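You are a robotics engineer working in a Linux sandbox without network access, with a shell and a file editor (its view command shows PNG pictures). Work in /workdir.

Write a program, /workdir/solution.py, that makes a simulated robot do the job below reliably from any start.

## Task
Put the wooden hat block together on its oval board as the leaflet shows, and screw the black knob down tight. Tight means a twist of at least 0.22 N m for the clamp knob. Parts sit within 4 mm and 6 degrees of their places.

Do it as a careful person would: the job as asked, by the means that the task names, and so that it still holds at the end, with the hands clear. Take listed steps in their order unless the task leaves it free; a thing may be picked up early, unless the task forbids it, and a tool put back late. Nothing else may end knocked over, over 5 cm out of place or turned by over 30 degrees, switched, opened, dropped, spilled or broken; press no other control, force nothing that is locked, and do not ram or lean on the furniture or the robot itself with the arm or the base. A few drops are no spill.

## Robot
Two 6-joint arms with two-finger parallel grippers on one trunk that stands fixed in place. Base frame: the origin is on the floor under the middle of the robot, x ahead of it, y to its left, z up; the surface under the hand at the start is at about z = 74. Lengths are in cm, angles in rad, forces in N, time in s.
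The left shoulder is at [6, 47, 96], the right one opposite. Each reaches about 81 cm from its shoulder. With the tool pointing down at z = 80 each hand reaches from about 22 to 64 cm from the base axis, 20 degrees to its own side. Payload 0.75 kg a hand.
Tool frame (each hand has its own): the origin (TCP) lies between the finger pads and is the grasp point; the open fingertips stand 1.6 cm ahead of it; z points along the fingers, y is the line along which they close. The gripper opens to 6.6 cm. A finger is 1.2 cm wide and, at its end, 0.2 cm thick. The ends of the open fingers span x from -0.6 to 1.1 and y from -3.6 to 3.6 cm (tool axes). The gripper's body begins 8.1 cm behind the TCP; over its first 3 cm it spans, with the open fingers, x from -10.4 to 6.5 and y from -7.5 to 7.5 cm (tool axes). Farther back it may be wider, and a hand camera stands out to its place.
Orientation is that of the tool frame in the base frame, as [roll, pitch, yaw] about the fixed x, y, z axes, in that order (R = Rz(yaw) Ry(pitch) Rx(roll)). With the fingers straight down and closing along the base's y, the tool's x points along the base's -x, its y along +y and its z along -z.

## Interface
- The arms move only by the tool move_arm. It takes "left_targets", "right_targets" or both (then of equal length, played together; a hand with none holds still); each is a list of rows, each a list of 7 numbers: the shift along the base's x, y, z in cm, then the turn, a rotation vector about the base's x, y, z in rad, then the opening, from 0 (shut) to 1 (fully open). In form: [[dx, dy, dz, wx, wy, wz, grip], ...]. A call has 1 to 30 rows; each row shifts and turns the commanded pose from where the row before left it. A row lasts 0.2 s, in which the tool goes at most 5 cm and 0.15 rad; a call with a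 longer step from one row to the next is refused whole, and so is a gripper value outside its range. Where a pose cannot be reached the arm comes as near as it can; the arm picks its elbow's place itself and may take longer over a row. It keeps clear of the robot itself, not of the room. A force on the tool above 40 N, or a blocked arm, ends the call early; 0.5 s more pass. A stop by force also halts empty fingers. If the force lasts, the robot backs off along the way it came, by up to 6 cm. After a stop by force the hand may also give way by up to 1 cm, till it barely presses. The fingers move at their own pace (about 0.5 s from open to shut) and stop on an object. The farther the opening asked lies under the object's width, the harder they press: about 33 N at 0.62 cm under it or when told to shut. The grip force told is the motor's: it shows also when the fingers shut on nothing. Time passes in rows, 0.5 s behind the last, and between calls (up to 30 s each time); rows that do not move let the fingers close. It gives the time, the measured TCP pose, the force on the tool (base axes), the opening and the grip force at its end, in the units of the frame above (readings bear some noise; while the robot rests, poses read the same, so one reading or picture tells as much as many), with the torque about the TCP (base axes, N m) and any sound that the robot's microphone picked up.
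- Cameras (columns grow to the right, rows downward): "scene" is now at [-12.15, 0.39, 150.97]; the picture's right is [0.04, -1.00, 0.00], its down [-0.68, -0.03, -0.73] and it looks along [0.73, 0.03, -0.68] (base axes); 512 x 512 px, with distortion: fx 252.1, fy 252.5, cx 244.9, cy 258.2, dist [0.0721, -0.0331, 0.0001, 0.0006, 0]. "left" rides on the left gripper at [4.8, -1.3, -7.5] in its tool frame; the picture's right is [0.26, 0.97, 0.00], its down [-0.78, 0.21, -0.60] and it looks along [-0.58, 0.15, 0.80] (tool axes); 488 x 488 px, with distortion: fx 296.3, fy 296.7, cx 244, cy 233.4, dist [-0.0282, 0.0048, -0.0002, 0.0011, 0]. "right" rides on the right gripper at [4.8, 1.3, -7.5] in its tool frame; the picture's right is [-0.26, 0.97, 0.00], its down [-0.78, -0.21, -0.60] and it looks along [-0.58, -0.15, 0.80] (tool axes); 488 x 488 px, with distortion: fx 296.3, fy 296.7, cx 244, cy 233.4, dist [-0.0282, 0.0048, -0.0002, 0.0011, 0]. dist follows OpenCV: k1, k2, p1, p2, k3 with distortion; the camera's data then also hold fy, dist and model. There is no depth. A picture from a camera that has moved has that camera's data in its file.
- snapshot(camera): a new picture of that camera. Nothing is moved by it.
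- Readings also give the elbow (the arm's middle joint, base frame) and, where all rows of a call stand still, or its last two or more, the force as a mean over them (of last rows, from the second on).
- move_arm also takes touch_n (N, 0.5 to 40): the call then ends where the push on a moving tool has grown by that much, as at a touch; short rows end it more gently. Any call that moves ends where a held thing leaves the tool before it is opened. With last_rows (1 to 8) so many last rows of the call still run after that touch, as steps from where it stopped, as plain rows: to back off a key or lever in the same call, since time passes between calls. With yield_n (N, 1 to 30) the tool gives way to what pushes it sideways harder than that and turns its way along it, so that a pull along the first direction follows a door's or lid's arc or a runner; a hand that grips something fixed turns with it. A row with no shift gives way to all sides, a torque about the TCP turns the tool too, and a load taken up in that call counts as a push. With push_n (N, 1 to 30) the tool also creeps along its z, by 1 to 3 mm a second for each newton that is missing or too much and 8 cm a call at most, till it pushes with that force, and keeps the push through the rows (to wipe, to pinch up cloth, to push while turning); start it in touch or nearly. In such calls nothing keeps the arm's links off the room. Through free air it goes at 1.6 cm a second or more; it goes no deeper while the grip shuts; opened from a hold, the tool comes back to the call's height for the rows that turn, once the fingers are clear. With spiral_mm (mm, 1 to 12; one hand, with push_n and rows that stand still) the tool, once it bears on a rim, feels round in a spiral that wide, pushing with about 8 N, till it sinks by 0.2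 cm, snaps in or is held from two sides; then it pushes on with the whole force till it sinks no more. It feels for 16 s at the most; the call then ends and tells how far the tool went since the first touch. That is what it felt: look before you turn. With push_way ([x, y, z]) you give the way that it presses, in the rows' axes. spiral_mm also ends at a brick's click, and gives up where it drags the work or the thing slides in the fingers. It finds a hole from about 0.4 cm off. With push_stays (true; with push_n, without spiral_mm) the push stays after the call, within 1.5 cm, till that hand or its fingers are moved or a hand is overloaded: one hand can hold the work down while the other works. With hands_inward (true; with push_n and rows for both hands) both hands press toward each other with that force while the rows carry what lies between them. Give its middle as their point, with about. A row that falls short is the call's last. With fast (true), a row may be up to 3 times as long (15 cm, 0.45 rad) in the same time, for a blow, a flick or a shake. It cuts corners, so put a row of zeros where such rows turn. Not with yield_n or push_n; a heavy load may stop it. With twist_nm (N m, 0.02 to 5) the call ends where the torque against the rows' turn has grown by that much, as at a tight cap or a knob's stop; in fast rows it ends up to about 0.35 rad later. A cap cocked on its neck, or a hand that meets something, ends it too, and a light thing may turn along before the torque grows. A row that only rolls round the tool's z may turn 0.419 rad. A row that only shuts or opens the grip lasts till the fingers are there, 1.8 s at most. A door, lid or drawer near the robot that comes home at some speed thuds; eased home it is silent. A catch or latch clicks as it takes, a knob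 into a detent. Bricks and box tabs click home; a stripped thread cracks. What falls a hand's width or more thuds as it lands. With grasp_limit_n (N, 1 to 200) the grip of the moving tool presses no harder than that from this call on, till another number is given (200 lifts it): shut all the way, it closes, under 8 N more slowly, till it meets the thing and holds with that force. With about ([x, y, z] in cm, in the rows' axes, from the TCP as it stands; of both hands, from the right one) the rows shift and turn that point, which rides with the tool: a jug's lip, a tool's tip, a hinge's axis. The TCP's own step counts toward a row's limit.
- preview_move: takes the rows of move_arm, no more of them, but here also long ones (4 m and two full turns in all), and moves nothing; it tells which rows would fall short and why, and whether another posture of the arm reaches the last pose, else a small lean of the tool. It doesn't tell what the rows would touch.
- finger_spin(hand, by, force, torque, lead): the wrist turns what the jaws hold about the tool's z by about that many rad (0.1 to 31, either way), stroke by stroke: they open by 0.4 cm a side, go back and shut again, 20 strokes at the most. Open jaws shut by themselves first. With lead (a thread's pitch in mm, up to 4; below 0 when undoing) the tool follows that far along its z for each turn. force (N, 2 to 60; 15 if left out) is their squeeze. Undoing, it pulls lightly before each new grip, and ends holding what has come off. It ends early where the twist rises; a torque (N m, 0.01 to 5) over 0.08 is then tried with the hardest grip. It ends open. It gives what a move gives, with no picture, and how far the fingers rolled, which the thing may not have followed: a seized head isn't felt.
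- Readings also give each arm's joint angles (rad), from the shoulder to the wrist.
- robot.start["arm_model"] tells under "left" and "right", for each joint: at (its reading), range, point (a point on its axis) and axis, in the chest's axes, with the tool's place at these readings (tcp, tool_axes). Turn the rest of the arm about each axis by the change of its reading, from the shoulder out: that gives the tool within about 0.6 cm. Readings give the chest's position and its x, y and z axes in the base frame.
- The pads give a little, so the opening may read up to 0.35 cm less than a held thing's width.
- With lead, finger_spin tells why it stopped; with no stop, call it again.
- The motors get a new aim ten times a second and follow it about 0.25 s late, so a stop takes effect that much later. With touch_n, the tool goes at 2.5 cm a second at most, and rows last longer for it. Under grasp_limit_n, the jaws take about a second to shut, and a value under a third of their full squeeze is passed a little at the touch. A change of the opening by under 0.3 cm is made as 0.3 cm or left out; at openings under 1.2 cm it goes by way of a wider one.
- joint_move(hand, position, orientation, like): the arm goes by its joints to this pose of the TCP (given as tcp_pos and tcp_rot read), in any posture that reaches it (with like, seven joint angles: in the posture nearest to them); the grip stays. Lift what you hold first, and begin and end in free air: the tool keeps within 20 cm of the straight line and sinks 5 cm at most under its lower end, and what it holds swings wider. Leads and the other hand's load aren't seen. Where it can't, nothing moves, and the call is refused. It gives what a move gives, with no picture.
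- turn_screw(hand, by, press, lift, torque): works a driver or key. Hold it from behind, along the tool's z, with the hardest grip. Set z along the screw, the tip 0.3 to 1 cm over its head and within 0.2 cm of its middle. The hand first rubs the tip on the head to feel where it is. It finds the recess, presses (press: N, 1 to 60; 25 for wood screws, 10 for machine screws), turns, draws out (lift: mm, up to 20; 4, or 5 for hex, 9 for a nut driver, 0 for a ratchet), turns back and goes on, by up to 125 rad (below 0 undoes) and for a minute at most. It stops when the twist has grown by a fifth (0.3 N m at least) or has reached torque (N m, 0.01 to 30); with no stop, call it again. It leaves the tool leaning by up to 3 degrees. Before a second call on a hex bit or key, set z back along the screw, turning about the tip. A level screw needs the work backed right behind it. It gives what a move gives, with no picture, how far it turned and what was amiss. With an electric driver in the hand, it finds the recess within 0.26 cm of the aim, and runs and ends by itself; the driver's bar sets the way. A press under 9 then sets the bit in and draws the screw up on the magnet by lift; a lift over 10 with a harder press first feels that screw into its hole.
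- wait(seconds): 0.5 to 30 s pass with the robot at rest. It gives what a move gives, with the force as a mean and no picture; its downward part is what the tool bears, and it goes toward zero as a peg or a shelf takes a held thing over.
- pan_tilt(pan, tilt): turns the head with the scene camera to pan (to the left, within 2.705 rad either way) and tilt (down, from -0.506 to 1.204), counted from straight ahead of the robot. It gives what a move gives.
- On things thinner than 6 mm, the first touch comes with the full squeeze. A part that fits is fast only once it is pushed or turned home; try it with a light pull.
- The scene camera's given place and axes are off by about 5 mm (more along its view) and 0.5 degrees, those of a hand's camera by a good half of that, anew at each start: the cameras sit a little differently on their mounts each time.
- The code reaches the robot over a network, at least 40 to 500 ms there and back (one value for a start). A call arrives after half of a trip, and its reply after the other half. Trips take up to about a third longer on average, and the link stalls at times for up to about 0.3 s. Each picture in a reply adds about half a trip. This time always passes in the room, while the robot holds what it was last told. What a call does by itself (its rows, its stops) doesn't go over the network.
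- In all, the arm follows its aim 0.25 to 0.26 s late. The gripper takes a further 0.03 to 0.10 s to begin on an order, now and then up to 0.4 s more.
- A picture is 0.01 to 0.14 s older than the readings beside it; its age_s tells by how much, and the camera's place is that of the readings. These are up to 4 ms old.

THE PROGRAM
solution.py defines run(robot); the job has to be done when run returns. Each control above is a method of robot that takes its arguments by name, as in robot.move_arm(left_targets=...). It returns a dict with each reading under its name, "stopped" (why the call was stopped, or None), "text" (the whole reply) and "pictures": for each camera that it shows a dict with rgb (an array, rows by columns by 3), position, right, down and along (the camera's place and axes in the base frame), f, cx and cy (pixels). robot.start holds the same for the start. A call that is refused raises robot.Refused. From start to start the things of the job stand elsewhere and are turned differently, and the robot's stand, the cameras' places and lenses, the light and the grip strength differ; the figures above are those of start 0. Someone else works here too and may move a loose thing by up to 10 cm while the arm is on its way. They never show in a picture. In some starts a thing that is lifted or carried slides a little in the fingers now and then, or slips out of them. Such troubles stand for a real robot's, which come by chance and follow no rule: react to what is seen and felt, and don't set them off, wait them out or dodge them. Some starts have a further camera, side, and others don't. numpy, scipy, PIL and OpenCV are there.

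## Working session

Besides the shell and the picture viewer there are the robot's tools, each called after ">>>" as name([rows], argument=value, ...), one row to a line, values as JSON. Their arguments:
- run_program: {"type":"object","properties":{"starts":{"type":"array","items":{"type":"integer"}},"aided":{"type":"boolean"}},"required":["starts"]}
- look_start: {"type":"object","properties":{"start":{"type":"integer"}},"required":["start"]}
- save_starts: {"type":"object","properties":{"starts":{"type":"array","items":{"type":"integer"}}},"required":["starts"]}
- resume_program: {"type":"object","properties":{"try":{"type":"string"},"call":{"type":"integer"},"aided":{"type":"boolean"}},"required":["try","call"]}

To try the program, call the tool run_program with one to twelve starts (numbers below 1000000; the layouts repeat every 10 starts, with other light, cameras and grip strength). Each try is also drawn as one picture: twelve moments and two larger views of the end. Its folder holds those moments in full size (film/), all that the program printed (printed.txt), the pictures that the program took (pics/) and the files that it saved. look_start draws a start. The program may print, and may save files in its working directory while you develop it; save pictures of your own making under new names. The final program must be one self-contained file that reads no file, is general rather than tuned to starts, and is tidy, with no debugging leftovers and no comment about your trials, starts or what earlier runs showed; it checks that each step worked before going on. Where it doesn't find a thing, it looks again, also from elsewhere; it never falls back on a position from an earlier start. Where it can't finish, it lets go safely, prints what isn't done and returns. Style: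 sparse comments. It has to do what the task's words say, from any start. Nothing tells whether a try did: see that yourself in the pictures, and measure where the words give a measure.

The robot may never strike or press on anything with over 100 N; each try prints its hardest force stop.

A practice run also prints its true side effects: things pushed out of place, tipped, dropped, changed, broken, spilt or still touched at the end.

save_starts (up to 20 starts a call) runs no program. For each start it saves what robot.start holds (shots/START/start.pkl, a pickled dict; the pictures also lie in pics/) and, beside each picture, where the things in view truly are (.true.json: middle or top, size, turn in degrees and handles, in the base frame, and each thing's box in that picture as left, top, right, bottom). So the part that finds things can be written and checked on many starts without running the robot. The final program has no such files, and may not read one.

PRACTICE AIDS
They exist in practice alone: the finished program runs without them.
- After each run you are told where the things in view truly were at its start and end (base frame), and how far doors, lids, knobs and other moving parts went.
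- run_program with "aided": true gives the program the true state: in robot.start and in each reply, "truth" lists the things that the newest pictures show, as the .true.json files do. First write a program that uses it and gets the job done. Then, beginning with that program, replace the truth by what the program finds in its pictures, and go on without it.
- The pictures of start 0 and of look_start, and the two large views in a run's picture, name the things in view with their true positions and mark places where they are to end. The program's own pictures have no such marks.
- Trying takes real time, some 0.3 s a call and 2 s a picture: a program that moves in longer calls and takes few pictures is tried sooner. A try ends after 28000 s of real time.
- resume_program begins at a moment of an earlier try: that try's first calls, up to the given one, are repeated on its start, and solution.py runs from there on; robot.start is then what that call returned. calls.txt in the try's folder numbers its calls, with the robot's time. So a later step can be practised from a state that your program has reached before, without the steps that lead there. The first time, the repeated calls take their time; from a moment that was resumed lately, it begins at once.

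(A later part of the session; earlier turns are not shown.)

View /tmp/a.png

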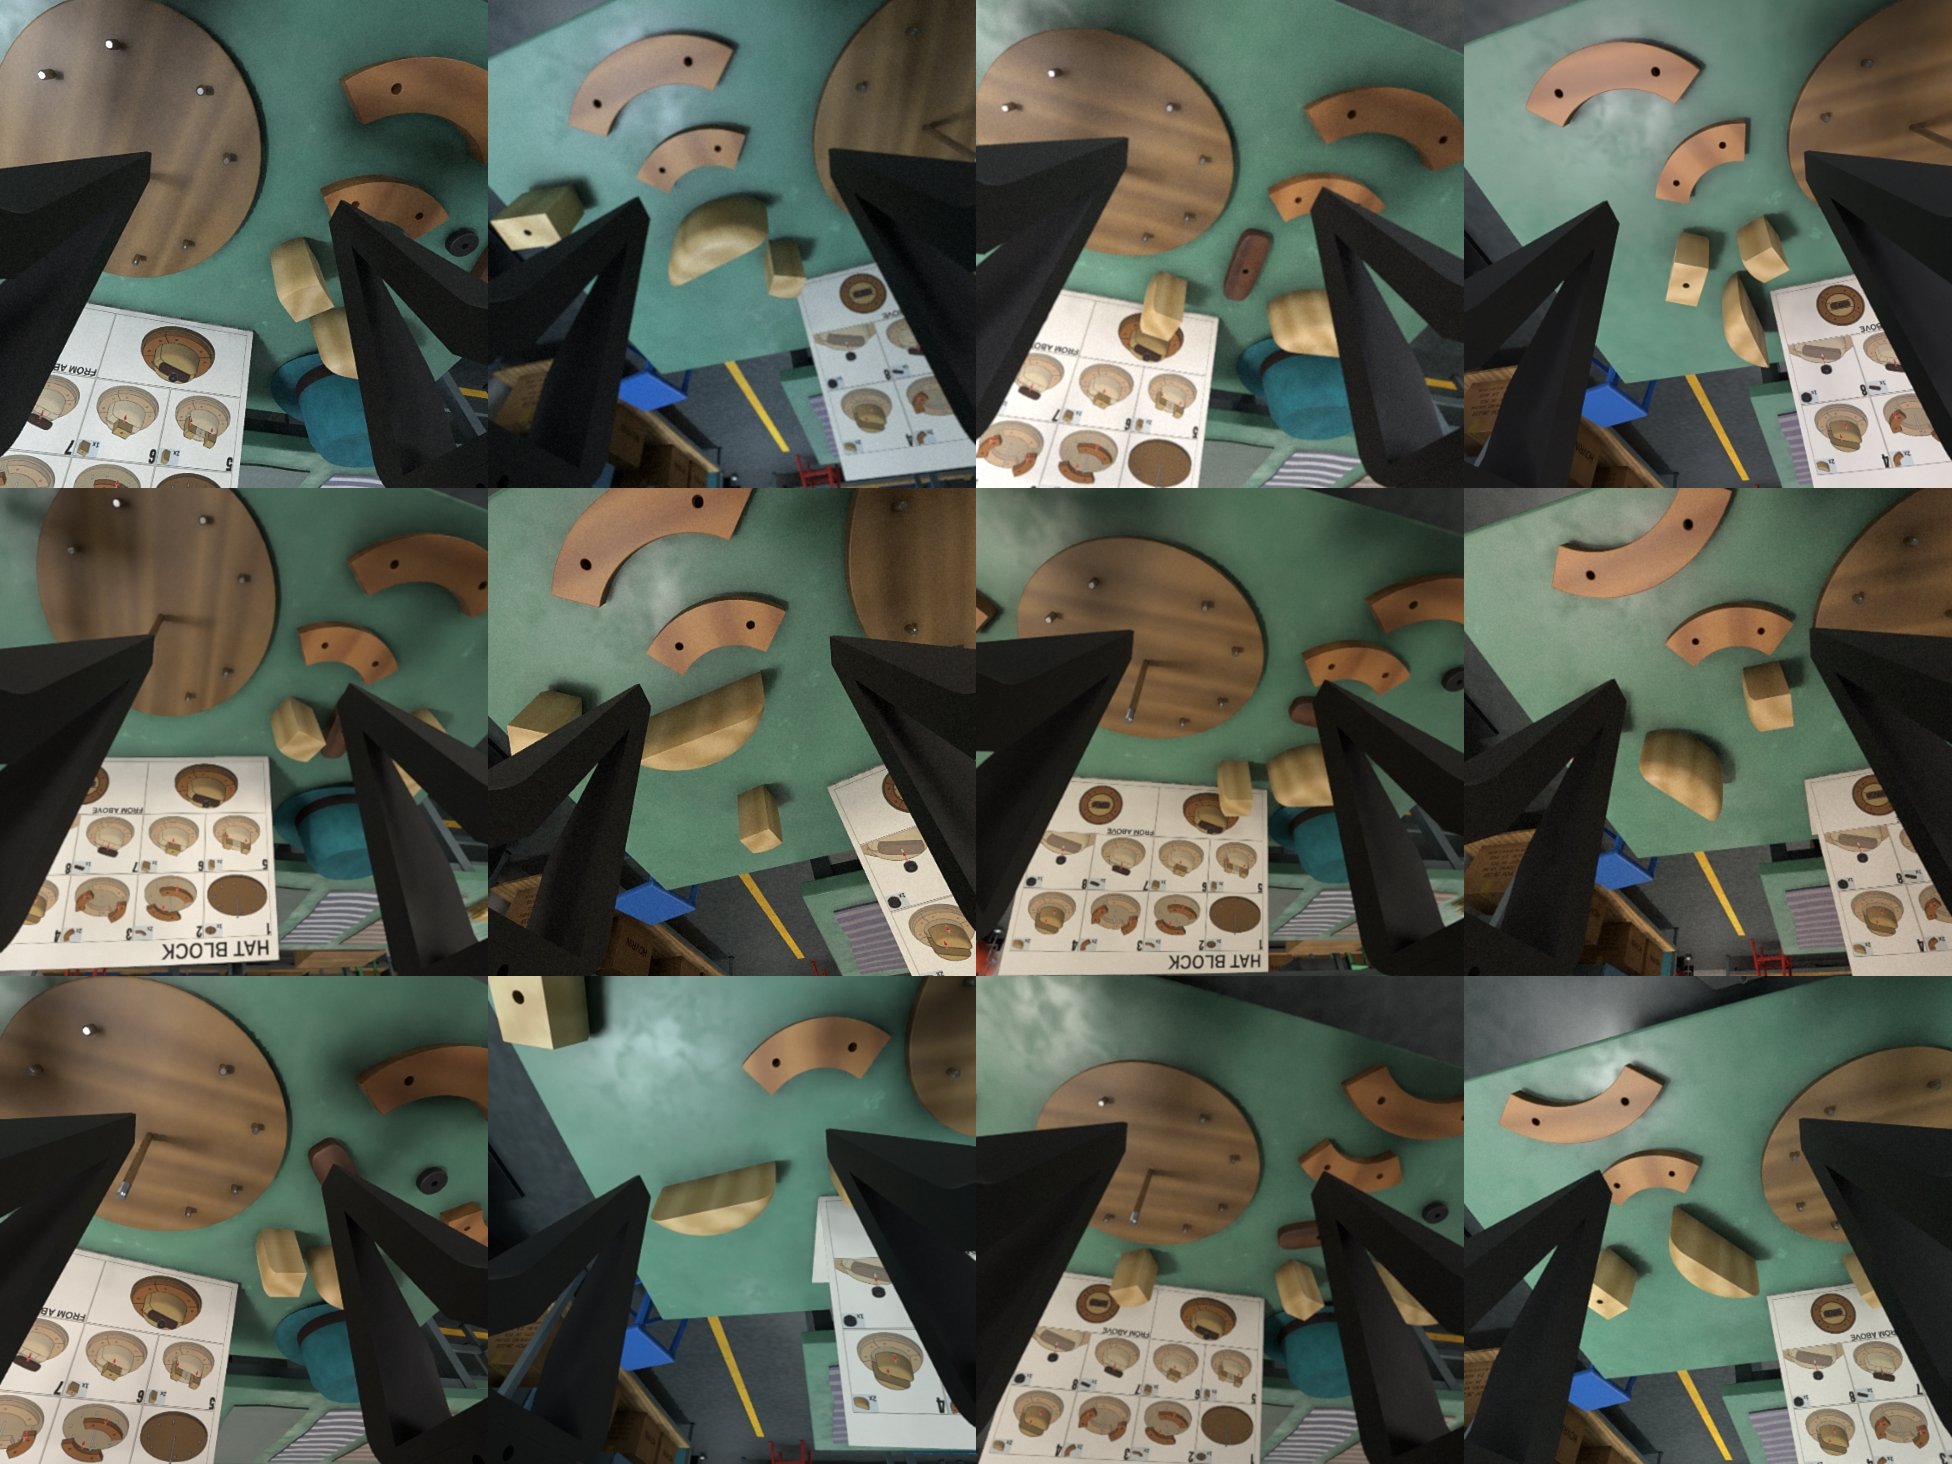

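```bash
mkdir -p /workdir/dev && cd /workdir && cat > dev/explore_lib.py <<'EOF'
import numpy as np, pickle, time
from scipy.spatial.transform import Rotation as Rot
DOWN = Rot.from_euler('xyz',[np.pi,0,np.pi]).as_matrix()
def Rz(a): return Rot.from_rotvec([0,0,a]).as_matrix()
def Ry(a): return Rot.from_rotvec([0,a,0]).as_matrix()
def Rx(a): return Rot.from_rotvec([a,0,0]).as_matrix()
class X:
    def __init__(s, robot):
        s.r=robot; s.last=robot.start; s.log=[]
        s.cmd={h:s.pose(h) for h in ('left','right')}
        s.grip={'left':1.0,'right':1.0}
    def pose(s,h):
        return np.array(s.last[h+'_tcp_pos'],float), Rot.from_euler('xyz',s.last[h+'_tcp_rot']).as_matrix()
    def rec(s,tag,rep):
        if 'left_tcp_pos' in rep: s.last=rep
        s.log.append((tag,dict(rep)))
        return rep
    def go(s,h,p,R,grip=None,step=4.0,**kw):
        p0,R0=s.cmd[h]
        if grip is not None: s.grip[h]=grip
        d=np.array(p,float)-p0; w=Rot.from_matrix(R@R0.T).as_rotvec()
        n=int(max(1,np.ceil(np.linalg.norm(d)/step),np.ceil(np.linalg.norm(w)/0.14)))
        rows=[list(d/n)+list(w/n)+[s.grip[h]]]*n
        while rows:
            rep=s.r.move_arm(**{h+'_targets':rows[:30]},**kw); rows=rows[30:]
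        s.rec('move',rep)
        s.cmd[h]=(np.array(p,float),R)
        q,Q=s.pose(h)
        print(h,'go',np.round(p,2),'err',np.round(q-p,2),np.round(np.degrees(Rot.from_matrix(Q@R.T).as_rotvec()),2),'F',rep[h+'_force'],'stop',rep['stopped'],'pics',list(rep.get('pictures',{}).keys()),'t',rep['time_s'])
        return rep
    def snap(s,c):
        return s.rec('snap',s.r.snapshot(camera=c))
    def save(s):
        pickle.dump(s.log,open('log.pkl','wb'))
EOF
cat dev/explore_lib.py > solution.py; cat >> solution.py <<'EOF'
def run(robot):
    x=X(robot)
    t=time.time()
    rep=x.go('left',[40,35,102],DOWN)
    print(rep['text']); print(rep.keys(), time.time()-t)
    rep=x.go('right',[40,-35,102],DOWN)
    rep=x.snap('scene'); print(rep['text']); print(rep.keys())
    R=Ry(-0.6)@DOWN
    for p in ([52,3,101],[60,8,101],[60,-2,101],[62,-10,101],[63,8,96],[63,-2,96],[63,-10,96]):
        rep=x.go('left',p,R)
        if 'left' not in rep.get('pictures',{}): x.snap('left')
    x.go('left',[50,3,103],R)
    x.save()
EOF
```

```text
(no output)
```

>>> run_program(starts=[4], aided=true)

```text
start 4: the program ran to its end; ended at 15 s after 18 calls; force stops 0; side effects: none; picture: runs/003_start4/film.png
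truly, at the start (base frame, cm): block board middle [45.5, 0.0, 80.8], turned -90.0 degrees; long brim piece middle [31.5, 30.1, 75.1], turned -80.0 degrees; long brim piece middle [30.7, -33.7, 75.1], turned -92.0 degrees; short brim piece middle [48.3, 49.7, 75.1], turned -9.0 degrees; short brim piece middle [45.2, -25.1, 75.1], turned -180.0 degrees; crown side piece middle [59.4, 34.0, 78.6], turned -106.0 degrees; crown side piece middle [61.3, -39.1, 78.6], turned 95.0 degrees; crown end piece middle [58.4, 19.4, 78.2], turned -79.0 degrees; crown end piece middle [59.3, -20.7, 78.2], turned -103.0 degrees; centre block middle [34.6, -50.4, 78.2], turned -20.0 degrees; dark crease bar middle [46.0, 24.2, 75.0], turned -129.0 degrees; clamp knob middle [42.4, 35.6, 75.0], turned -167.0 degrees; leaflet middle [76.3, -5.0, 87.3], turned -96.0 degrees
truly, at the end (base frame, cm): block board middle [45.5, 0.0, 80.8], turned -90.0 degrees; long brim piece middle [31.5, 30.1, 75.1], turned -80.0 degrees; long brim piece middle [30.7, -33.7, 75.1], turned -92.0 degrees; short brim piece middle [48.3, 49.7, 75.1], turned -9.0 degrees; short brim piece middle [45.2, -25.1, 75.1], turned -180.0 degrees; crown side piece middle [59.4, 34.0, 78.6], turned -106.0 degrees; crown side piece middle [61.3, -39.1, 78.6], turned 95.0 degrees; crown end piece middle [58.4, 19.4, 78.2], turned -79.0 degrees; crown end piece middle [59.3, -20.7, 78.2], turned -103.0 degrees; centre block middle [34.6, -50.4, 78.2], turned -20.0 degrees; dark crease bar middle [46.0, 24.2, 75.0], turned -129.0 degrees; clamp knob middle [42.4, 35.6, 75.0], turned -167.0 degrees; leaflet middle [76.3, -5.0, 87.3], turned -96.0 degrees
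left go [ 40  35 102] err [ 0.26 -0.1   0.06] [-0.38  0.63  0.38] F [7.4, -3.4, 0.9] stop None pics [] t 2.2
time_s: 2.2
left_tcp_pos: [40.26, 34.9, 102.06]
left_tcp_rot: [-3.135, -0.011, -3.135]
left_force: [7.4, -3.4, 0.9]
left_moment: [-0.02, -0.12, 0.01]
left_grip_width: 6.6
left_grasp_force: 0.0
left_joint angles: [0.333, 0.026, 0.0, 1.67, 0.01, 1.452, 0.339]
left_elbow: [12.42, 44.8, 125.78]
right_tcp_pos: [43.86, -31.37, 104.23]
right_tcp_rot: [-3.138, -0.014, 3.142]
right_force: [-0.5, -0.3, -1.0]
right_moment: [0.03, 0.0, 0.03]
right_grip_width: 6.6
right_grasp_force: 0.0
right_joint angles: [0.391, 0.18, 0.0, 1.398, 0.003, 1.578, 0.389]
right_elbow: [16.39, -42.68, 124.5]
left joints allow a turn about the tool's z of: [3.316, -2.618]
chest position: [-0.01, 0.01, 96.0]
chest axes: [[1.0, 0.0, 0.0], [0.0, 1.0, 0.0], [0.0, 0.0, 1.0]]
head pan, tilt: [-0.075, 1.04]
dict_keys(['stopped', 'text', 'time_s', 'left_tcp_pos', 'left_tcp_rot', 'left_force', 'left_moment', 'left_grip_width', 'left_grasp_force', 'left_joint angles', 'left_elbow', 'right_tcp_pos', 'right_tcp_rot', 'right_force', 'right_moment', 'right_grip_width', 'right_grasp_force', 'right_joint angles', 'right_elbow', "left joints allow a turn about the tool's z of", 'chest position', 'chest axes', 'head pan, tilt', 'truth', 'pictures']) 1.6854188442230225
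right go [ 40 -35 102] err [ 0.18  0.3  -0.19] [-0.21  0.8   0.02] F [6.5, 2.6, 2.1] stop None pics [] t 3.2
taken
dict_keys(['stopped', 'text', 'taken', 'truth', 'pictures'])
left go [ 52   3 101] err [-0.31 -0.18 -0.19] [-0.02  0.57 -0.85] F [-6.8, 9.3, -3.3] stop None pics [] t 5.7
left go [ 60   8 101] err [-3.51 -1.82 -0.76] [ 0.84  0.79 -0.56] F [-1.6, 1.7, 0.4] stop None pics [] t 6.8
left go [ 60  -2 101] err [-3.66  7.73 -2.24] [ 1.34  1.59 -0.59] F [0.6, -2.5, -3.7] stop None pics [] t 7.8
left go [ 62 -10 101] err [-5.64 15.66 -1.95] [ 0.95  1.25 -0.56] F [2.4, -1.5, -3.1] stop None pics [] t 8.7
left go [63  8 96] err [-5.81 15.81 -1.12] [-0.03  1.26 -0.11] F [8.4, -4.6, -1.5] stop None pics [] t 10.6
left go [63 -2 96] err [-6.32 15.76 -0.26] [-0.4   0.58 -1.  ] F [-6.8, 7.3, -1.7] stop None pics [] t 11.9
left go [ 63 -10  96] err [-6.34 15.59 -0.72] [ 0.08  0.69 -1.07] F [-9.1, 9.0, -2.0] stop None pics [] t 13.1
left go [ 50   3 103] err [-5.79 15.42 -0.55] [ 0.08  0.8  -0.73] F [4.7, -6.0, 0.9] stop None pics [] t 14.8
```

```bash
cd /workdir; ls -R runs/003_start4 | head -60; cat runs/003_start4/calls.txt | head -30; python3 -c "
import pickle, numpy as np, cv2
L=pickle.load(open('runs/003_start4/log.pkl','rb'))
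ims=[r['pictures']['left']['rgb'] for t,r in L if 'left' in r.get('pictures',{})]
print(len(ims))
ims=[cv2.resize(i[::-1,::-1],None,fx=1.6,fy=1.6,interpolation=cv2.INTER_CUBIC) for i in ims]
cv2.imwrite('/tmp/a.png',np.vstack([np.hstack(ims[0:2]),np.hstack([ims[3],ims[6]])])[:,:,::-1])
print(L[0][1]['truth'])
print(L[2][1]['truth'], L[2][1]['taken'])
"
```

```text
runs/003_start4:
calls.txt
film
film.png
log.pkl
pics
printed.txt
solution.py

runs/003_start4/film:
00_0s.png
01_0s.png
02_3s.png
03_3s.png
04_3s.png
05_9s.png
06_9s.png
07_15s.png
08_15s.png
09_15s.png
10_15s.png
11_15s.png

runs/003_start4/pics:
000_left.json
000_left.png
000_right.json
000_right.png
000_scene.json
000_scene.png
003_scene.json
003_scene.png
005_left.json
005_left.png
007_left.json
007_left.png
009_left.json
009_left.png
012_left.json
012_left.png
014_left.json
014_left.png
016_left.json
016_left.png
018_left.json
018_left.png
1 2.2 s move_arm
2 3.2 s move_arm
3 3.3 s snapshot
4 5.7 s move_arm
5 5.8 s snapshot
6 6.8 s move_arm
7 6.9 s snapshot
8 7.8 s move_arm
9 7.9 s snapshot
10 8.7 s move_arm
11 8.8 s snapshot
12 10.6 s move_arm
13 10.7 s snapshot
14 11.9 s move_arm
15 12.0 s snapshot
16 13.1 s move_arm
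17 13.2 s snapshot
18 14.8 s move_arm
7
[{'name': 'block board', 'centre': [45.5, 0.0, 80.8], 'size': [30.4, 27.4, 13.5], 'yaw': -90.0, 'tilt': 0, 'foot_top_z': [74.0, 87.5]}, {'name': 'long brim piece', 'centre': [31.5, 30.1, 75.1], 'size': [21.7, 7.5, 2.2], 'yaw': -80.0, 'tilt': 0, 'foot_top_z': [74.0, 76.2]}, {'name': 'long brim piece', 'centre': [30.7, -33.7, 75.1], 'size': [21.7, 7.5, 2.2], 'yaw': -92.0, 'tilt': 0, 'foot_top_z': [74.0, 76.2]}, {'name': 'short brim piece', 'centre': [48.3, 49.7, 75.1], 'size': [6.7, 15.7, 2.2], 'yaw': -9.0, 'tilt': 0, 'foot_top_z': [74.0, 76.2]}, {'name': 'short brim piece', 'centre': [45.2, -25.1, 75.1], 'size': [6.7, 15.7, 2.2], 'yaw': -180.0, 'tilt': 0, 'foot_top_z': [74.0, 76.2]}, {'name': 'crown side piece', 'centre': [59.4, 34.0, 78.6], 'size': [17.3, 5.2, 9.2], 'yaw': -106.0, 'tilt': 0, 'foot_top_z': [74.0, 83.2]}, {'name': 'crown side piece', 'centre': [61.3, -39.1, 78.6], 'size': [17.3, 5.2, 9.2], 'yaw': 95.0, 'tilt': 0, 'foot_top_z': [74.0, 83.2]}, {'name': 'crown end piece', 'centre': [58.4, 19.4, 78.2], 'size': [5.4, 4.8, 8.4], 'yaw': -79.0, 'tilt': 0, 'foot_top_z': [74.0, 82.4]}, {'name': 'crown end piece', 'centre': [59.3, -20.7, 78.2], 'size': [5.4, 4.8, 8.4], 'yaw': -103.0, 'tilt': 0, 'foot_top_z': [74.0, 82.4]}, {'name': 'centre block', 'centre': [34.6, -50.4, 78.2], 'size': [7.6, 4.8, 8.4], 'yaw': -20.0, 'tilt': 0, 'foot_top_z': [74.0, 82.4]}, {'name': 'dark crease bar', 'centre': [46.0, 24.2, 75.0], 'size': [13.2, 4.7, 2.0], 'yaw': -129.0, 'tilt': 0, 'foot_top_z': [74.0, 76.0]}, {'name': 'clamp knob', 'centre': [42.4, 35.6, 75.0], 'size': [3.6, 3.6, 2.0], 'yaw': -167.0, 'tilt': 0, 'foot_top_z': [74.0, 76.0]}]
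[{'name': 'block board', 'centre': [45.5, 0.0, 80.8], 'size': [30.4, 27.4, 13.5], 'yaw': -90.0, 'tilt': 0, 'foot_top_z': [74.0, 87.5]}, {'name': 'long brim piece', 'centre': [31.5, 30.1, 75.1], 'size': [21.7, 7.5, 2.2], 'yaw': -80.0, 'tilt': 0, 'foot_top_z': [74.0, 76.2]}, {'name': 'long brim piece', 'centre': [30.7, -33.7, 75.1], 'size': [21.7, 7.5, 2.2], 'yaw': -92.0, 'tilt': 0, 'foot_top_z': [74.0, 76.2]}, {'name': 'short brim piece', 'centre': [48.3, 49.7, 75.1], 'size': [6.7, 15.7, 2.2], 'yaw': -9.0, 'tilt': 0, 'foot_top_z': [74.0, 76.2]}, {'name': 'short brim piece', 'centre': [45.2, -25.1, 75.1], 'size': [6.7, 15.7, 2.2], 'yaw': -180.0, 'tilt': 0, 'foot_top_z': [74.0, 76.2]}, {'name': 'crown side piece', 'centre': [59.4, 34.0, 78.6], 'size': [17.3, 5.2, 9.2], 'yaw': -106.0, 'tilt': 0, 'foot_top_z': [74.0, 83.2]}, {'name': 'crown side piece', 'centre': [61.3, -39.1, 78.6], 'size': [17.3, 5.2, 9.2], 'yaw': 95.0, 'tilt': 0, 'foot_top_z': [74.0, 83.2]}, {'name': 'crown end piece', 'centre': [58.4, 19.4, 78.2], 'size': [5.4, 4.8, 8.4], 'yaw': -79.0, 'tilt': 0, 'foot_top_z': [74.0, 82.4]}, {'name': 'crown end piece', 'centre': [59.3, -20.7, 78.2], 'size': [5.4, 4.8, 8.4], 'yaw': -103.0, 'tilt': 0, 'foot_top_z': [74.0, 82.4]}, {'name': 'centre block', 'centre': [34.6, -50.4, 78.2], 'size': [7.6, 4.8, 8.4], 'yaw': -20.0, 'tilt': 0, 'foot_top_z': [74.0, 82.4]}, {'name': 'dark crease bar', 'centre': [46.0, 24.2, 75.0], 'size': [13.2, 4.7, 2.0], 'yaw': -129.0, 'tilt': 0, 'foot_top_z': [74.0, 76.0]}, {'name': 'clamp knob', 'centre': [42.4, 35.6, 75.0], 'size': [3.6, 3.6, 2.0], 'yaw': -167.0, 'tilt': 0, 'foot_top_z': [74.0, 76.0]}] 
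```

View /tmp/a.png

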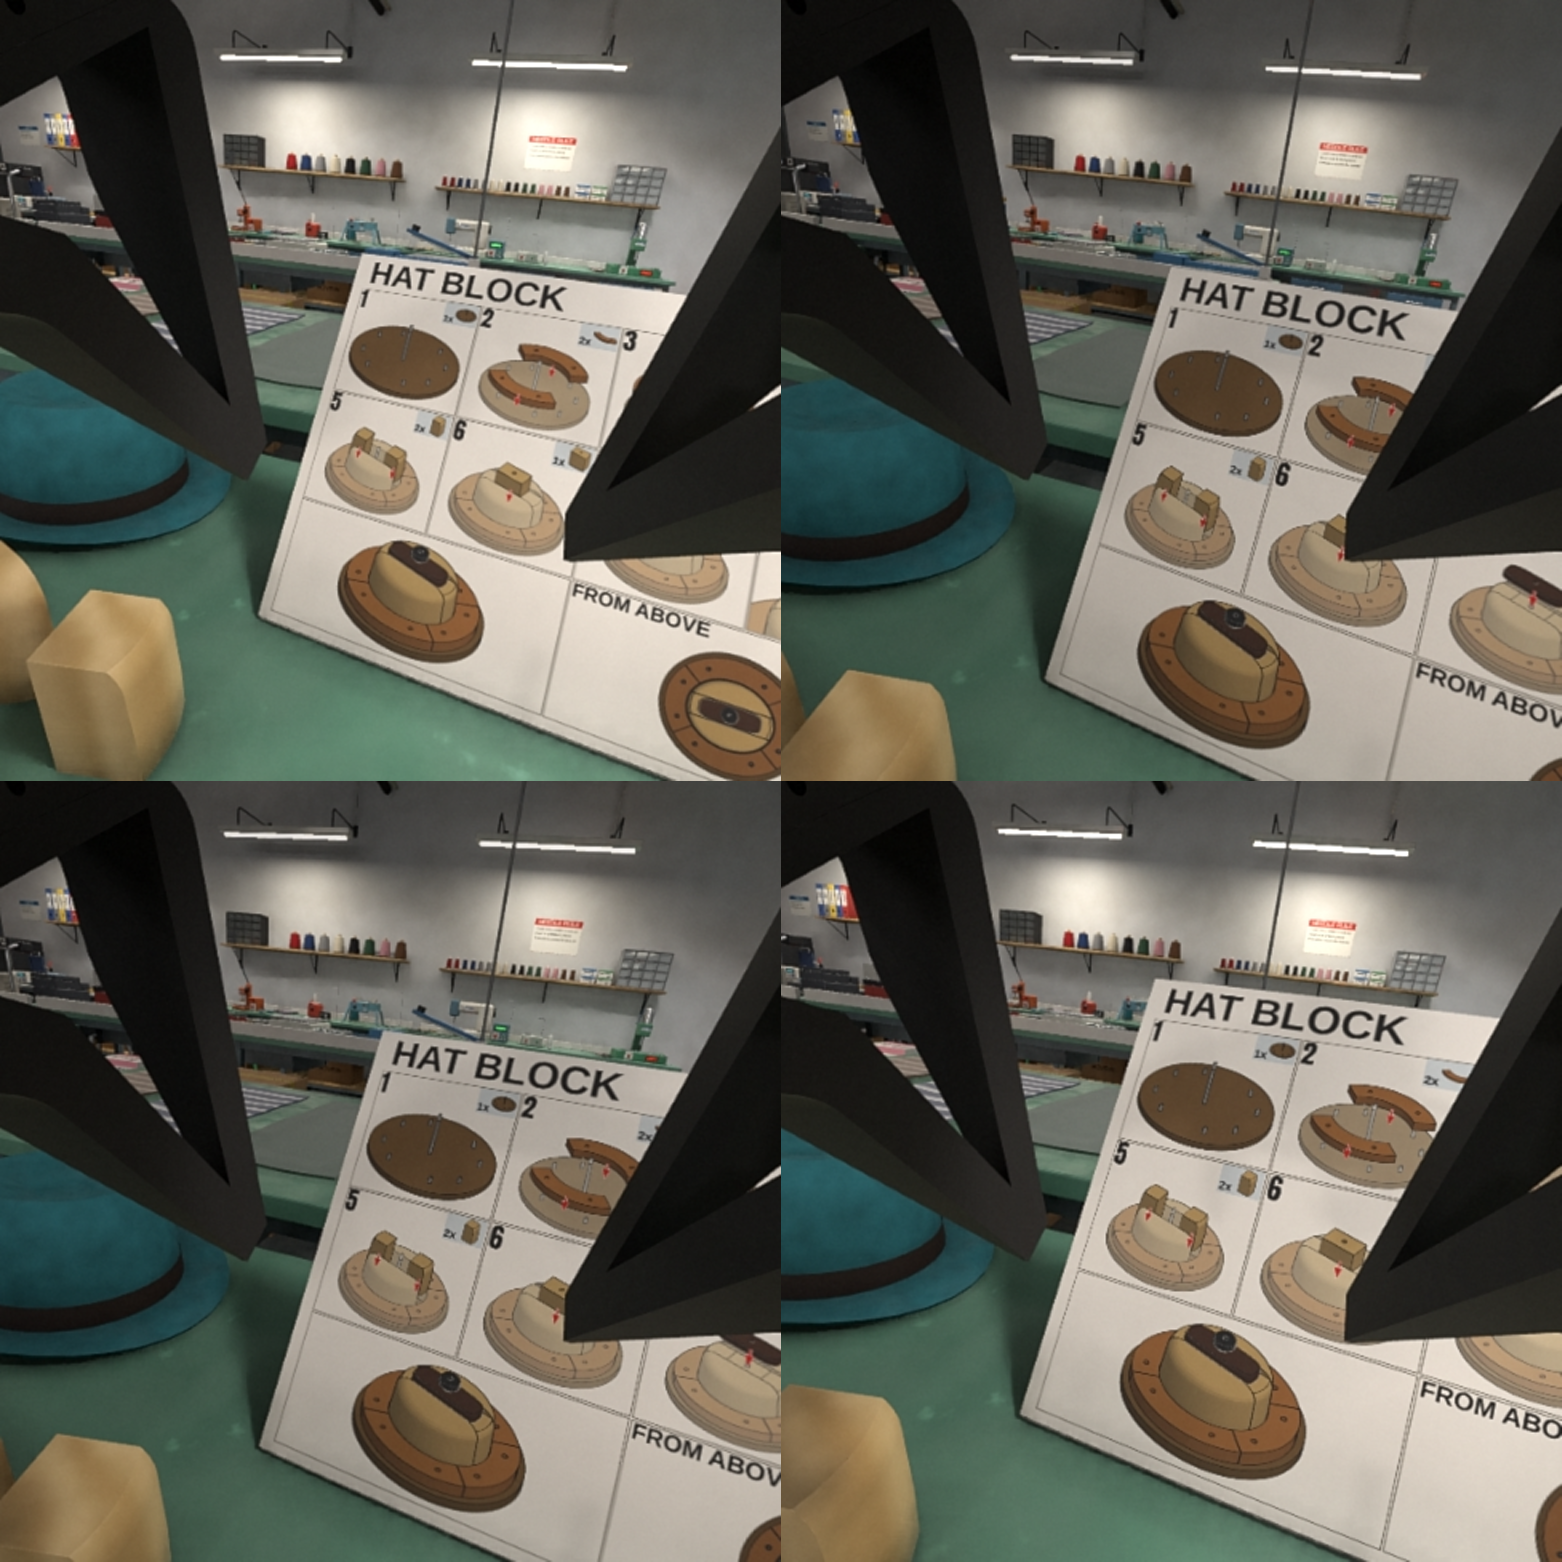

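```bash
cd /workdir; cat > dev/kin0.py <<'EOF'
import pickle, numpy as np
from scipy.spatial.transform import Rotation as Rot
np.set_printoptions(precision=3,suppress=True)
def fk(m,q):
    pts=[np.array(p,float) for p in m['point']]; ax=[np.array(a,float) for a in m['axis']]
    tcp=np.array(m['tcp'],float); A=np.array(m['tool_axes']).T
    for i in range(7):
        if np.linalg.norm(ax[i])<.5: continue
        R=Rot.from_rotvec(ax[i]/np.linalg.norm(ax[i])*(q[i]-m['at'][i])).as_matrix()
        for j in range(i+1,7):
            pts[j]=pts[i]+R@(pts[j]-pts[i]); ax[j]=R@ax[j]
        tcp=pts[i]+R@(tcp-pts[i]); A=R@A
    return np.array(pts),np.array(ax),tcp,A
for st in (0,3,7):
    s=pickle.load(open(f'shots/{st}/start.pkl','rb'))
    for h in ('left','right'):
        p,a,t,A=fk(s['arm_model'][h],np.zeros(7))
        print(st,h);print(np.hstack([p,a]));print(t,A.T)
EOF
python3 dev/kin0.py
```

```text
0 left
[[ 6.    47.    -4.8    0.     0.    -1.   ]
 [ 6.    47.     0.    -0.     1.     0.   ]
 [ 6.    47.     0.     0.     0.     0.   ]
 [11.956 47.    29.999 -0.     1.    -0.   ]
 [11.954 46.995 49.996 -0.     0.    -1.   ]
 [11.957 46.996 59.999  0.     1.     0.   ]
 [11.953 46.998 70.47  -0.     0.    -1.   ]]
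[11.952 47.005 79.972] [[ 1.    -0.001  0.001]
 [ 0.001  1.     0.   ]
 [-0.001 -0.     1.   ]]
0 right
[[  6.    -47.     -4.81    0.      0.      1.   ]
 [  6.    -47.      0.     -0.      1.      0.   ]
 [  6.    -47.      0.      0.      0.      0.   ]
 [ 11.951 -47.     30.003  -0.      1.      0.   ]
 [ 11.951 -47.005  50.004  -0.      0.      1.   ]
 [ 11.955 -47.     60.005   0.      1.     -0.   ]
 [ 11.953 -47.002  70.476  -0.      0.      1.   ]]
[ 11.949 -47.004  79.978] [[ 1.     0.001  0.001]
 [-0.001  1.     0.   ]
 [-0.001  0.     1.   ]]
3 left
[[ 6.    47.    -4.8    0.     0.    -1.   ]
 [ 6.    47.     0.     0.     1.     0.   ]
 [ 6.    47.     0.     0.     0.     0.   ]
 [11.954 46.995 30.     0.     1.    -0.   ]
 [11.961 47.002 50.005 -0.    -0.    -1.   ]
 [11.959 47.005 60.001 -0.     1.    -0.   ]
 [11.96  46.996 70.472 -0.    -0.    -1.   ]]
[11.948 46.994 79.973] [[ 1.    -0.001  0.001]
 [ 0.001  1.     0.   ]
 [-0.001  0.     1.   ]]
3 right
[[  6.    -47.     -4.81    0.      0.      1.   ]
 [  6.    -47.      0.     -0.      1.      0.   ]
 [  6.    -47.      0.      0.      0.      0.   ]
 [ 11.957 -47.002  30.002  -0.      1.      0.   ]
 [ 11.958 -47.     50.001   0.      0.      1.   ]
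 [ 11.963 -47.006  60.001   0.      1.     -0.   ]
 [ 11.963 -47.     70.472   0.      0.      1.   ]]
[ 11.959 -47.004  79.973] [[ 1.     0.001  0.001]
 [-0.001  1.    -0.   ]
 [-0.001  0.     1.   ]]
7 left
[[ 6.    47.    -4.81   0.     0.    -1.   ]
 [ 6.    47.     0.     0.     1.     0.   ]
 [ 6.    47.     0.     0.     0.     0.   ]
 [11.954 47.002 30.     0.     1.     0.   ]
 [11.953 47.004 50.005 -0.     0.    -1.   ]
 [11.956 46.998 59.998  0.     1.     0.   ]
 [11.955 46.998 70.469  0.     0.    -1.   ]]
[11.945 47.001 79.971] [[ 1.    -0.001  0.001]
 [ 0.001  1.    -0.   ]
 [-0.001 -0.     1.   ]]
7 right
[[  6.    -47.     -4.8     0.      0.      1.   ]
 [  6.    -47.      0.     -0.      1.      0.   ]
 [  6.    -47.      0.      0.      0.      0.   ]
 [ 11.953 -47.003  30.002  -0.      1.     -0.   ]
 [ 11.951 -47.003  50.001  -0.      0.      1.   ]
 [ 11.949 -46.999  59.998  -0.      1.      0.   ]
 [ 11.948 -46.999  70.479   0.     -0.      1.   ]]
[ 11.938 -47.001  79.98 ] [[ 1.     0.001  0.001]
 [-0.001  1.    -0.   ]
 [-0.001 -0.     1.   ]]
```

```bash
cd /workdir; cat > dev/explore_lib.py <<'EOF'
import numpy as np, pickle, time
from scipy.spatial.transform import Rotation as Rot
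np.set_printoptions(precision=3,suppress=True,linewidth=200)
def Rz(a): c,s=np.cos(a),np.sin(a); return np.array([[c,-s,0],[s,c,0],[0,0,1.]])
def Ry(a): c,s=np.cos(a),np.sin(a); return np.array([[c,0,s],[0,1.,0],[-s,0,c]])
def Rx(a): c,s=np.cos(a),np.sin(a); return np.array([[1.,0,0],[0,c,-s],[0,s,c]])
DOWN=Ry(np.pi)
SH={'left':np.array([6,47,96.]),'right':np.array([6,-47,96.])}
LO=np.array([-3.054,-1.815,0.035,-3.054,-1.833,-3.054]); HI=np.array([3.054,1.222,3.107,3.054,2.199,3.054])
L1=np.hypot(5.955,30); A1=np.arctan2(5.955,30); L2=30.; L3=19.975
def fk(h,q):
    R=Rz(q[0])@Ry(q[1]); e=SH[h]+R@[5.955,0,30]; R=R@Ry(q[2]); w=e+R[:,2]*L2
    R=R@Rz(q[3])@Ry(q[4])@Rz(q[5]); return w+R[:,2]*L3,R
def ik(h,p,R):
    w=np.array(p)-R[:,2]*L3-SH[h]; d=np.linalg.norm(w)
    c=(d*d-L1*L1-L2*L2)/(2*L1*L2)
    if abs(c)>1: return None
    b=np.arccos(c); q0=np.arctan2(w[1],w[0])
    q1=np.arctan2(np.hypot(w[0],w[1]),w[2])-np.arctan2(L2*np.sin(b),L1+L2*np.cos(b))-A1; q2=b+A1
    M=(Rz(q0)@Ry(q1+q2)).T@R
    q=np.array([q0,q1,q2,np.arctan2(M[1,2],M[0,2]),np.arccos(np.clip(M[2,2],-1,1)),np.arctan2(M[2,1],-M[2,0])])
    return q if np.all(q>LO) and np.all(q<HI) else None
def qread(rep,h):
    q=np.array(rep[h+'_joint angles'])[[0,1,3,4,5,6]]
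    return q*([-1,1,1,-1,1,-1] if h=='left' else 1)
CAMP={'left':np.array([4.8,-1.3,-7.5]),'right':np.array([4.8,1.3,-7.5])}
class X:
    def __init__(s, robot):
        s.r=robot; s.last=robot.start; s.log=[('start',dict(robot.start))]
        s.grip={'left':1.0,'right':1.0}
    def pose(s,h):
        return np.array(s.last[h+'_tcp_pos'],float), Rot.from_euler('xyz',s.last[h+'_tcp_rot']).as_matrix()
    def rec(s,tag,rep):
        if 'left_tcp_pos' in rep: s.last=rep
        s.log.append((tag,dict(rep)))
        return rep
    def rows(s,h,rows,**kw):
        while rows:
            rep=s.r.move_arm(**{h+'_targets':[[float(v) for v in r] for r in rows[:30]]},**kw)
            s.rec(('move',h,rows[:30],kw),rep); rows=rows[30:]
        return rep
    def go(s,h,p,R,grip=None,step=4.0,joint=True,**kw):
        p0,R0=s.pose(h); p=np.array(p,float)
        if grip is not None: s.grip[h]=grip
        q0=ik(h,p0,R0); q1=ik(h,p,R)
        if q1 is None: print('no ik',p); return None
        n=int(max(1,np.ceil(np.linalg.norm(p-p0)/step),np.ceil(np.abs(q1-q0).max()/0.11)))
        while True:
            if joint:
                P=[fk(h,q0+(q1-q0)*k/n) for k in range(n+1)]
                P=[(np.array([a[0],a[1],max(a[2],min(p0[2],p[2]))]),b) for a,b in P]
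            else:
                w=Rot.from_matrix(R@R0.T).as_rotvec()
                P=[(p0+(p-p0)*k/n,Rot.from_rotvec(w*k/n).as_matrix()@R0) for k in range(n+1)]
            rows=[list(b[0]-a[0])+list(Rot.from_matrix(b[1]@a[1].T).as_rotvec())+[s.grip[h]] for a,b in zip(P,P[1:])]
            r=np.array(rows)
            if np.linalg.norm(r[:,:3],axis=1).max()<4.9 and np.linalg.norm(r[:,3:6],axis=1).max()<0.148: break
            n+=1
        rep=s.rows(h,rows,**kw)
        q,Q=s.pose(h)
        print(h,'go',np.round(p,2),'err',np.round(q-p,2),np.round(np.degrees(Rot.from_matrix(Q@R.T).as_rotvec()),2),'F',rep[h+'_force'],'stop',rep['stopped'],'t',rep['time_s'])
        return rep
    def snap(s,c,tag=''):
        rep=s.r.snapshot(camera=c)
        d=dict(s.last); d.update(rep); s.log.append((('snap',c,tag),d)); return rep
    def view(s,h,target,az,lean,dist,tag='',zmin=85):
        R=Rz(az)@Ry(-lean)@DOWN
        d=R@np.array([-0.40,0.09 if h=='left' else -0.09,0.91])
        p=np.array(target)-d*dist-R@CAMP[h]
        q=ik(h,p,R)
        if q is None or abs(q[5])>2.9 or q[2]<0.3 or p[2]<zmin or abs(q[3])>1.3: print('skip',tag,az,lean,p); return
        p0,R0=s.pose(h)
        z=max(p0[2],p[2],93)
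        if p0[2]<z-1: s.go(h,[p0[0],p0[1],z],R0,joint=False)
        if p[2]<z-1: s.go(h,[p[0],p[1],z],R)
        s.go(h,p,R); s.snap(h,tag)
    def save(s):
        pickle.dump(s.log,open('log.pkl','wb'))
EOF
cat dev/explore_lib.py > solution.py; cat >> solution.py <<'EOF'
def run(robot):
    x=X(robot)
    for h in ('left','right'):
        print(qread(x.last,h), ik(h,*x.pose(h)))
    x.go('right',[30,-45,104],DOWN)
    T=robot.start['truth']
    print(T)
    b=np.array([46.6,10,75.5])
    for az in (-2.6,-2.0,-1.4,-0.7,0,0.7,1.4):
        for lean,dist in ((0,27),(0.3,25)):
            x.view('left',b,az,lean,dist,'board',zmin=91)
    for name,c in (('knob',[44.9,51.2,75.5]),('bar',[49.3,59.5,75.5])):
        for az in (-1.5,0,1.5):
            for lean,dist in ((0,14),(0.5,16)):
                x.view('left',c,az,lean,dist,name,zmin=79.5)
    x.go('left',[30,45,104],DOWN)
    for name,c,zm in (('long',[31,-21,75.5],80),('short',[41.2,-19.4,75.5],80),('centre',[41.4,-41.5,79],85),('side',[51.6,-20.9,79],86),('end',[62.4,-12.1,79],86)):
        for az in (-1.8,-0.9,0,0.9,1.8,2.7):
            for lean,dist in ((-0.15,21),(0.5,22)):
                x.view('right',c,az,lean,dist,name,zmin=zm)
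    x.save()
EOF
```

```text
(no output)
```

>>> run_program(starts=[0], aided=true)

```text
start 0: the program ran to its end; ended at 382 s after 249 calls; force stops 0; side effects: none; picture: runs/004_start0/film.png
truly, at the start (base frame, cm): block board middle [46.6, 10.0, 80.8], turned 170.0 degrees; long brim piece middle [31.6, 38.8, 75.1], turned -90.0 degrees; long brim piece middle [31.0, -21.0, 75.1], turned -87.0 degrees; short brim piece middle [43.1, 38.8, 75.1], turned -174.0 degrees; short brim piece middle [41.2, -19.4, 75.1], turned -177.0 degrees; crown side piece middle [62.1, 47.4, 78.6], turned -94.0 degrees; crown side piece middle [51.6, -20.9, 78.6], turned -75.0 degrees; crown end piece middle [53.5, 31.6, 78.2], turned -132.0 degrees; crown end piece middle [62.4, -12.1, 78.2], turned -25.0 degrees; centre block middle [41.4, -41.5, 78.2], turned 80.0 degrees; dark crease bar middle [49.3, 59.5, 75.0], turned -165.0 degrees; clamp knob middle [44.9, 51.2, 75.0], turned 27.0 degrees
truly, at the end (base frame, cm): block board middle [46.6, 10.0, 80.8], turned 170.0 degrees; long brim piece middle [31.6, 38.8, 75.1], turned -90.0 degrees; long brim piece middle [31.0, -21.0, 75.1], turned -87.0 degrees; short brim piece middle [43.1, 38.8, 75.1], turned -174.0 degrees; short brim piece middle [41.2, -19.4, 75.1], turned -177.0 degrees; crown side piece middle [62.1, 47.4, 78.6], turned -94.0 degrees; crown side piece middle [51.6, -20.9, 78.6], turned -75.0 degrees; crown end piece middle [53.5, 31.6, 78.2], turned -132.0 degrees; crown end piece middle [62.4, -12.1, 78.2], turned -25.0 degrees; centre block middle [41.4, -41.5, 78.2], turned 80.0 degrees; dark crease bar middle [49.3, 59.5, 75.0], turned -165.0 degrees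; clamp knob middle [44.9, 51.2, 75.0], turned 27.0 degrees; leaflet middle [79.2, 10.1, 87.3], turned -89.0 degrees
right go [ 50.35 -21.78  93.  ] err [-0.26 -0.17 -1.03] [-0.54  0.79  0.07] F [-4.8, -3.4, -2.5] stop None t 347.9
right go [ 45.15 -27.93  93.  ] err [ 0.06  0.26 -0.01] [-0.22  0.28  0.31] F [6.1, 2.8, -0.4] stop None t 350.6
right go [ 45.15 -27.93  88.07] err [-0.07 -0.31  0.88] [ 0.77 -1.34 -0.01] F [0.5, 0.2, 4.0] stop None t 351.9
right go [ 45.08 -28.24  93.  ] err [-0.25 -0.19 -1.26] [-0.78  1.59 -0.43] F [1.0, -0.5, -5.0] stop None t 353.4
right go [ 51.44 -22.81  93.  ] err [0.31 0.3  0.73] [1.82 0.52 0.25] F [-7.9, -5.4, -2.7] stop None t 356.0
right go [ 51.44 -22.81  91.02] err [0.11 0.04 0.31] [-0.24  0.03  0.36] F [1.1, 1.1, 2.7] stop None t 357.0
right go [ 51.55 -22.77  93.  ] err [-0.14 -0.11 -1.03] [-0.46  0.7  -0.13] F [-5.0, -2.3, -2.4] stop None t 358.2
right go [ 53.1  -30.32  93.  ] err [ 0.27 -0.29 -0.35] [-0.3   0.84 -0.74] F [11.6, 1.6, -1.3] stop None t 360.2
right go [ 53.1  -30.32  88.07] err [-0.1   0.28  1.54] [ 0.64 -1.68 -0.15] F [1.2, 0.1, 2.7] stop None t 361.3
right go [ 53.   -30.04  93.  ] err [-0.31  0.02 -2.03] [-0.01  2.01  0.12] F [1.0, 0.0, -4.1] stop None t 362.6
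right go [ 53.   -22.21  93.  ] err [0.06 0.13 1.59] [1.65 0.25 1.49] F [-8.3, -5.5, -2.1] stop None t 365.1
right go [ 53.   -22.21  91.02] err [ 0.21 -0.03  0.21] [ 0.07 -0.6  -0.03] F [-1.2, -0.7, 1.3] stop None t 366.2
skip side 2.7 0.5 [ 59.91 -25.58  88.07]
skip end -1.8 -0.15 [ 63.389 -10.457  91.018]
skip end -1.8 0.5 [65.224 -2.991 88.07 ]
skip end -0.9 -0.15 [ 61.728 -10.304  91.018]
skip end -0.9 0.5 [57.019 -4.226 88.07 ]
skip end 0 -0.15 [ 60.575 -11.51   91.018]
right go [ 53.21 -22.24  93.  ] err [-0.24  0.06 -0.87] [-0.81  1.08 -0.19] F [-3.7, -2.5, -2.2] stop None t 367.5
right go [ 52.89 -11.42  93.  ] err [ 0.13 -0.27  0.54] [-2.22  2.17 -0.78] F [-4.6, -4.3, -0.2] stop None t 373.8
right go [ 52.89 -11.42  88.07] err [0.24 0.1  0.21] [ 0.33 -0.46 -0.14] F [1.6, -0.2, 2.1] stop None t 375.3
skip end 0.9 -0.15 [ 60.804 -13.163  91.018]
right go [ 53.13 -11.32  93.  ] err [-0.25 -0.26 -2.29] [-1.47  1.43 -0.1 ] F [0.8, 1.0, -4.2] stop None t 376.8
right go [ 55.95 -19.13  93.  ] err [-0.04  0.4   0.76] [1.5  2.39 0.06] F [4.5, 2.2, -2.6] stop None t 380.6
right go [ 55.95 -19.13  88.07] err [ 0.16 -0.1   1.56] [ 0.91 -1.26  0.25] F [1.2, 0.2, 3.2] stop None t 381.8
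skip end 1.8 -0.15 [ 62.24  -14.011  91.018]
skip end 1.8 0.5 [ 63.899 -21.518  88.07 ]
skip end 2.7 -0.15 [ 63.797 -13.413  91.018]
skip end 2.7 0.5 [ 70.71 -16.78  88.07]
```

```bash
cd /workdir; cat > dev/sheet.py <<'EOF'
import pickle, numpy as np, cv2
def snaps(run):
    L=pickle.load(open(f'/workdir/runs/{run}/log.pkl','rb'))
    return [(t[1],t[2],r) for t,r in L if t[0]=='snap']
def sheet(ims,path,cols=4,scale=1.0,labels=None):
    out=[]
    for k,i in enumerate(ims):
        i=np.ascontiguousarray(i if scale==1 else cv2.resize(i,None,fx=scale,fy=scale,interpolation=cv2.INTER_CUBIC if scale>1 else cv2.INTER_AREA)).copy()
        cv2.putText(i,str(labels[k] if labels else k),(5,20),0,0.6,(255,255,0),2); out.append(i)
    H=max(i.shape[0] for i in out); W=max(i.shape[1] for i in out)
    out=[np.pad(i,((0,H-i.shape[0]),(0,W-i.shape[1]),(0,0))) for i in out]
    while len(out)%cols: out.append(out[0]*0)
    cv2.imwrite(path,np.vstack([np.hstack(out[k:k+cols]) for k in range(0,len(out),cols)])[:,:,::-1])
EOF
python3 -c "
import sys; sys.path.insert(0,'dev')
from sheet import *
S=snaps('004_start0')
from collections import Counter
print(Counter(t for c,t,r in S))
for name,tags in (('a',['board']),('b',['knob','bar']),('c',['centre','end']),('d',['side']),('e',['long','short'])):
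    I=[(k,r['pictures'][c]['rgb']) for k,(c,t,r) in enumerate(S) if t in tags][:16]
    sheet([i for k,i in I],f'/tmp/{name}.png',4,labels=[k for k,i in I])
"
```

```text
Counter({'long': 12, 'centre': 12, 'short': 11, 'side': 10, 'board': 6, 'bar': 6, 'knob': 5, 'end': 2})
```

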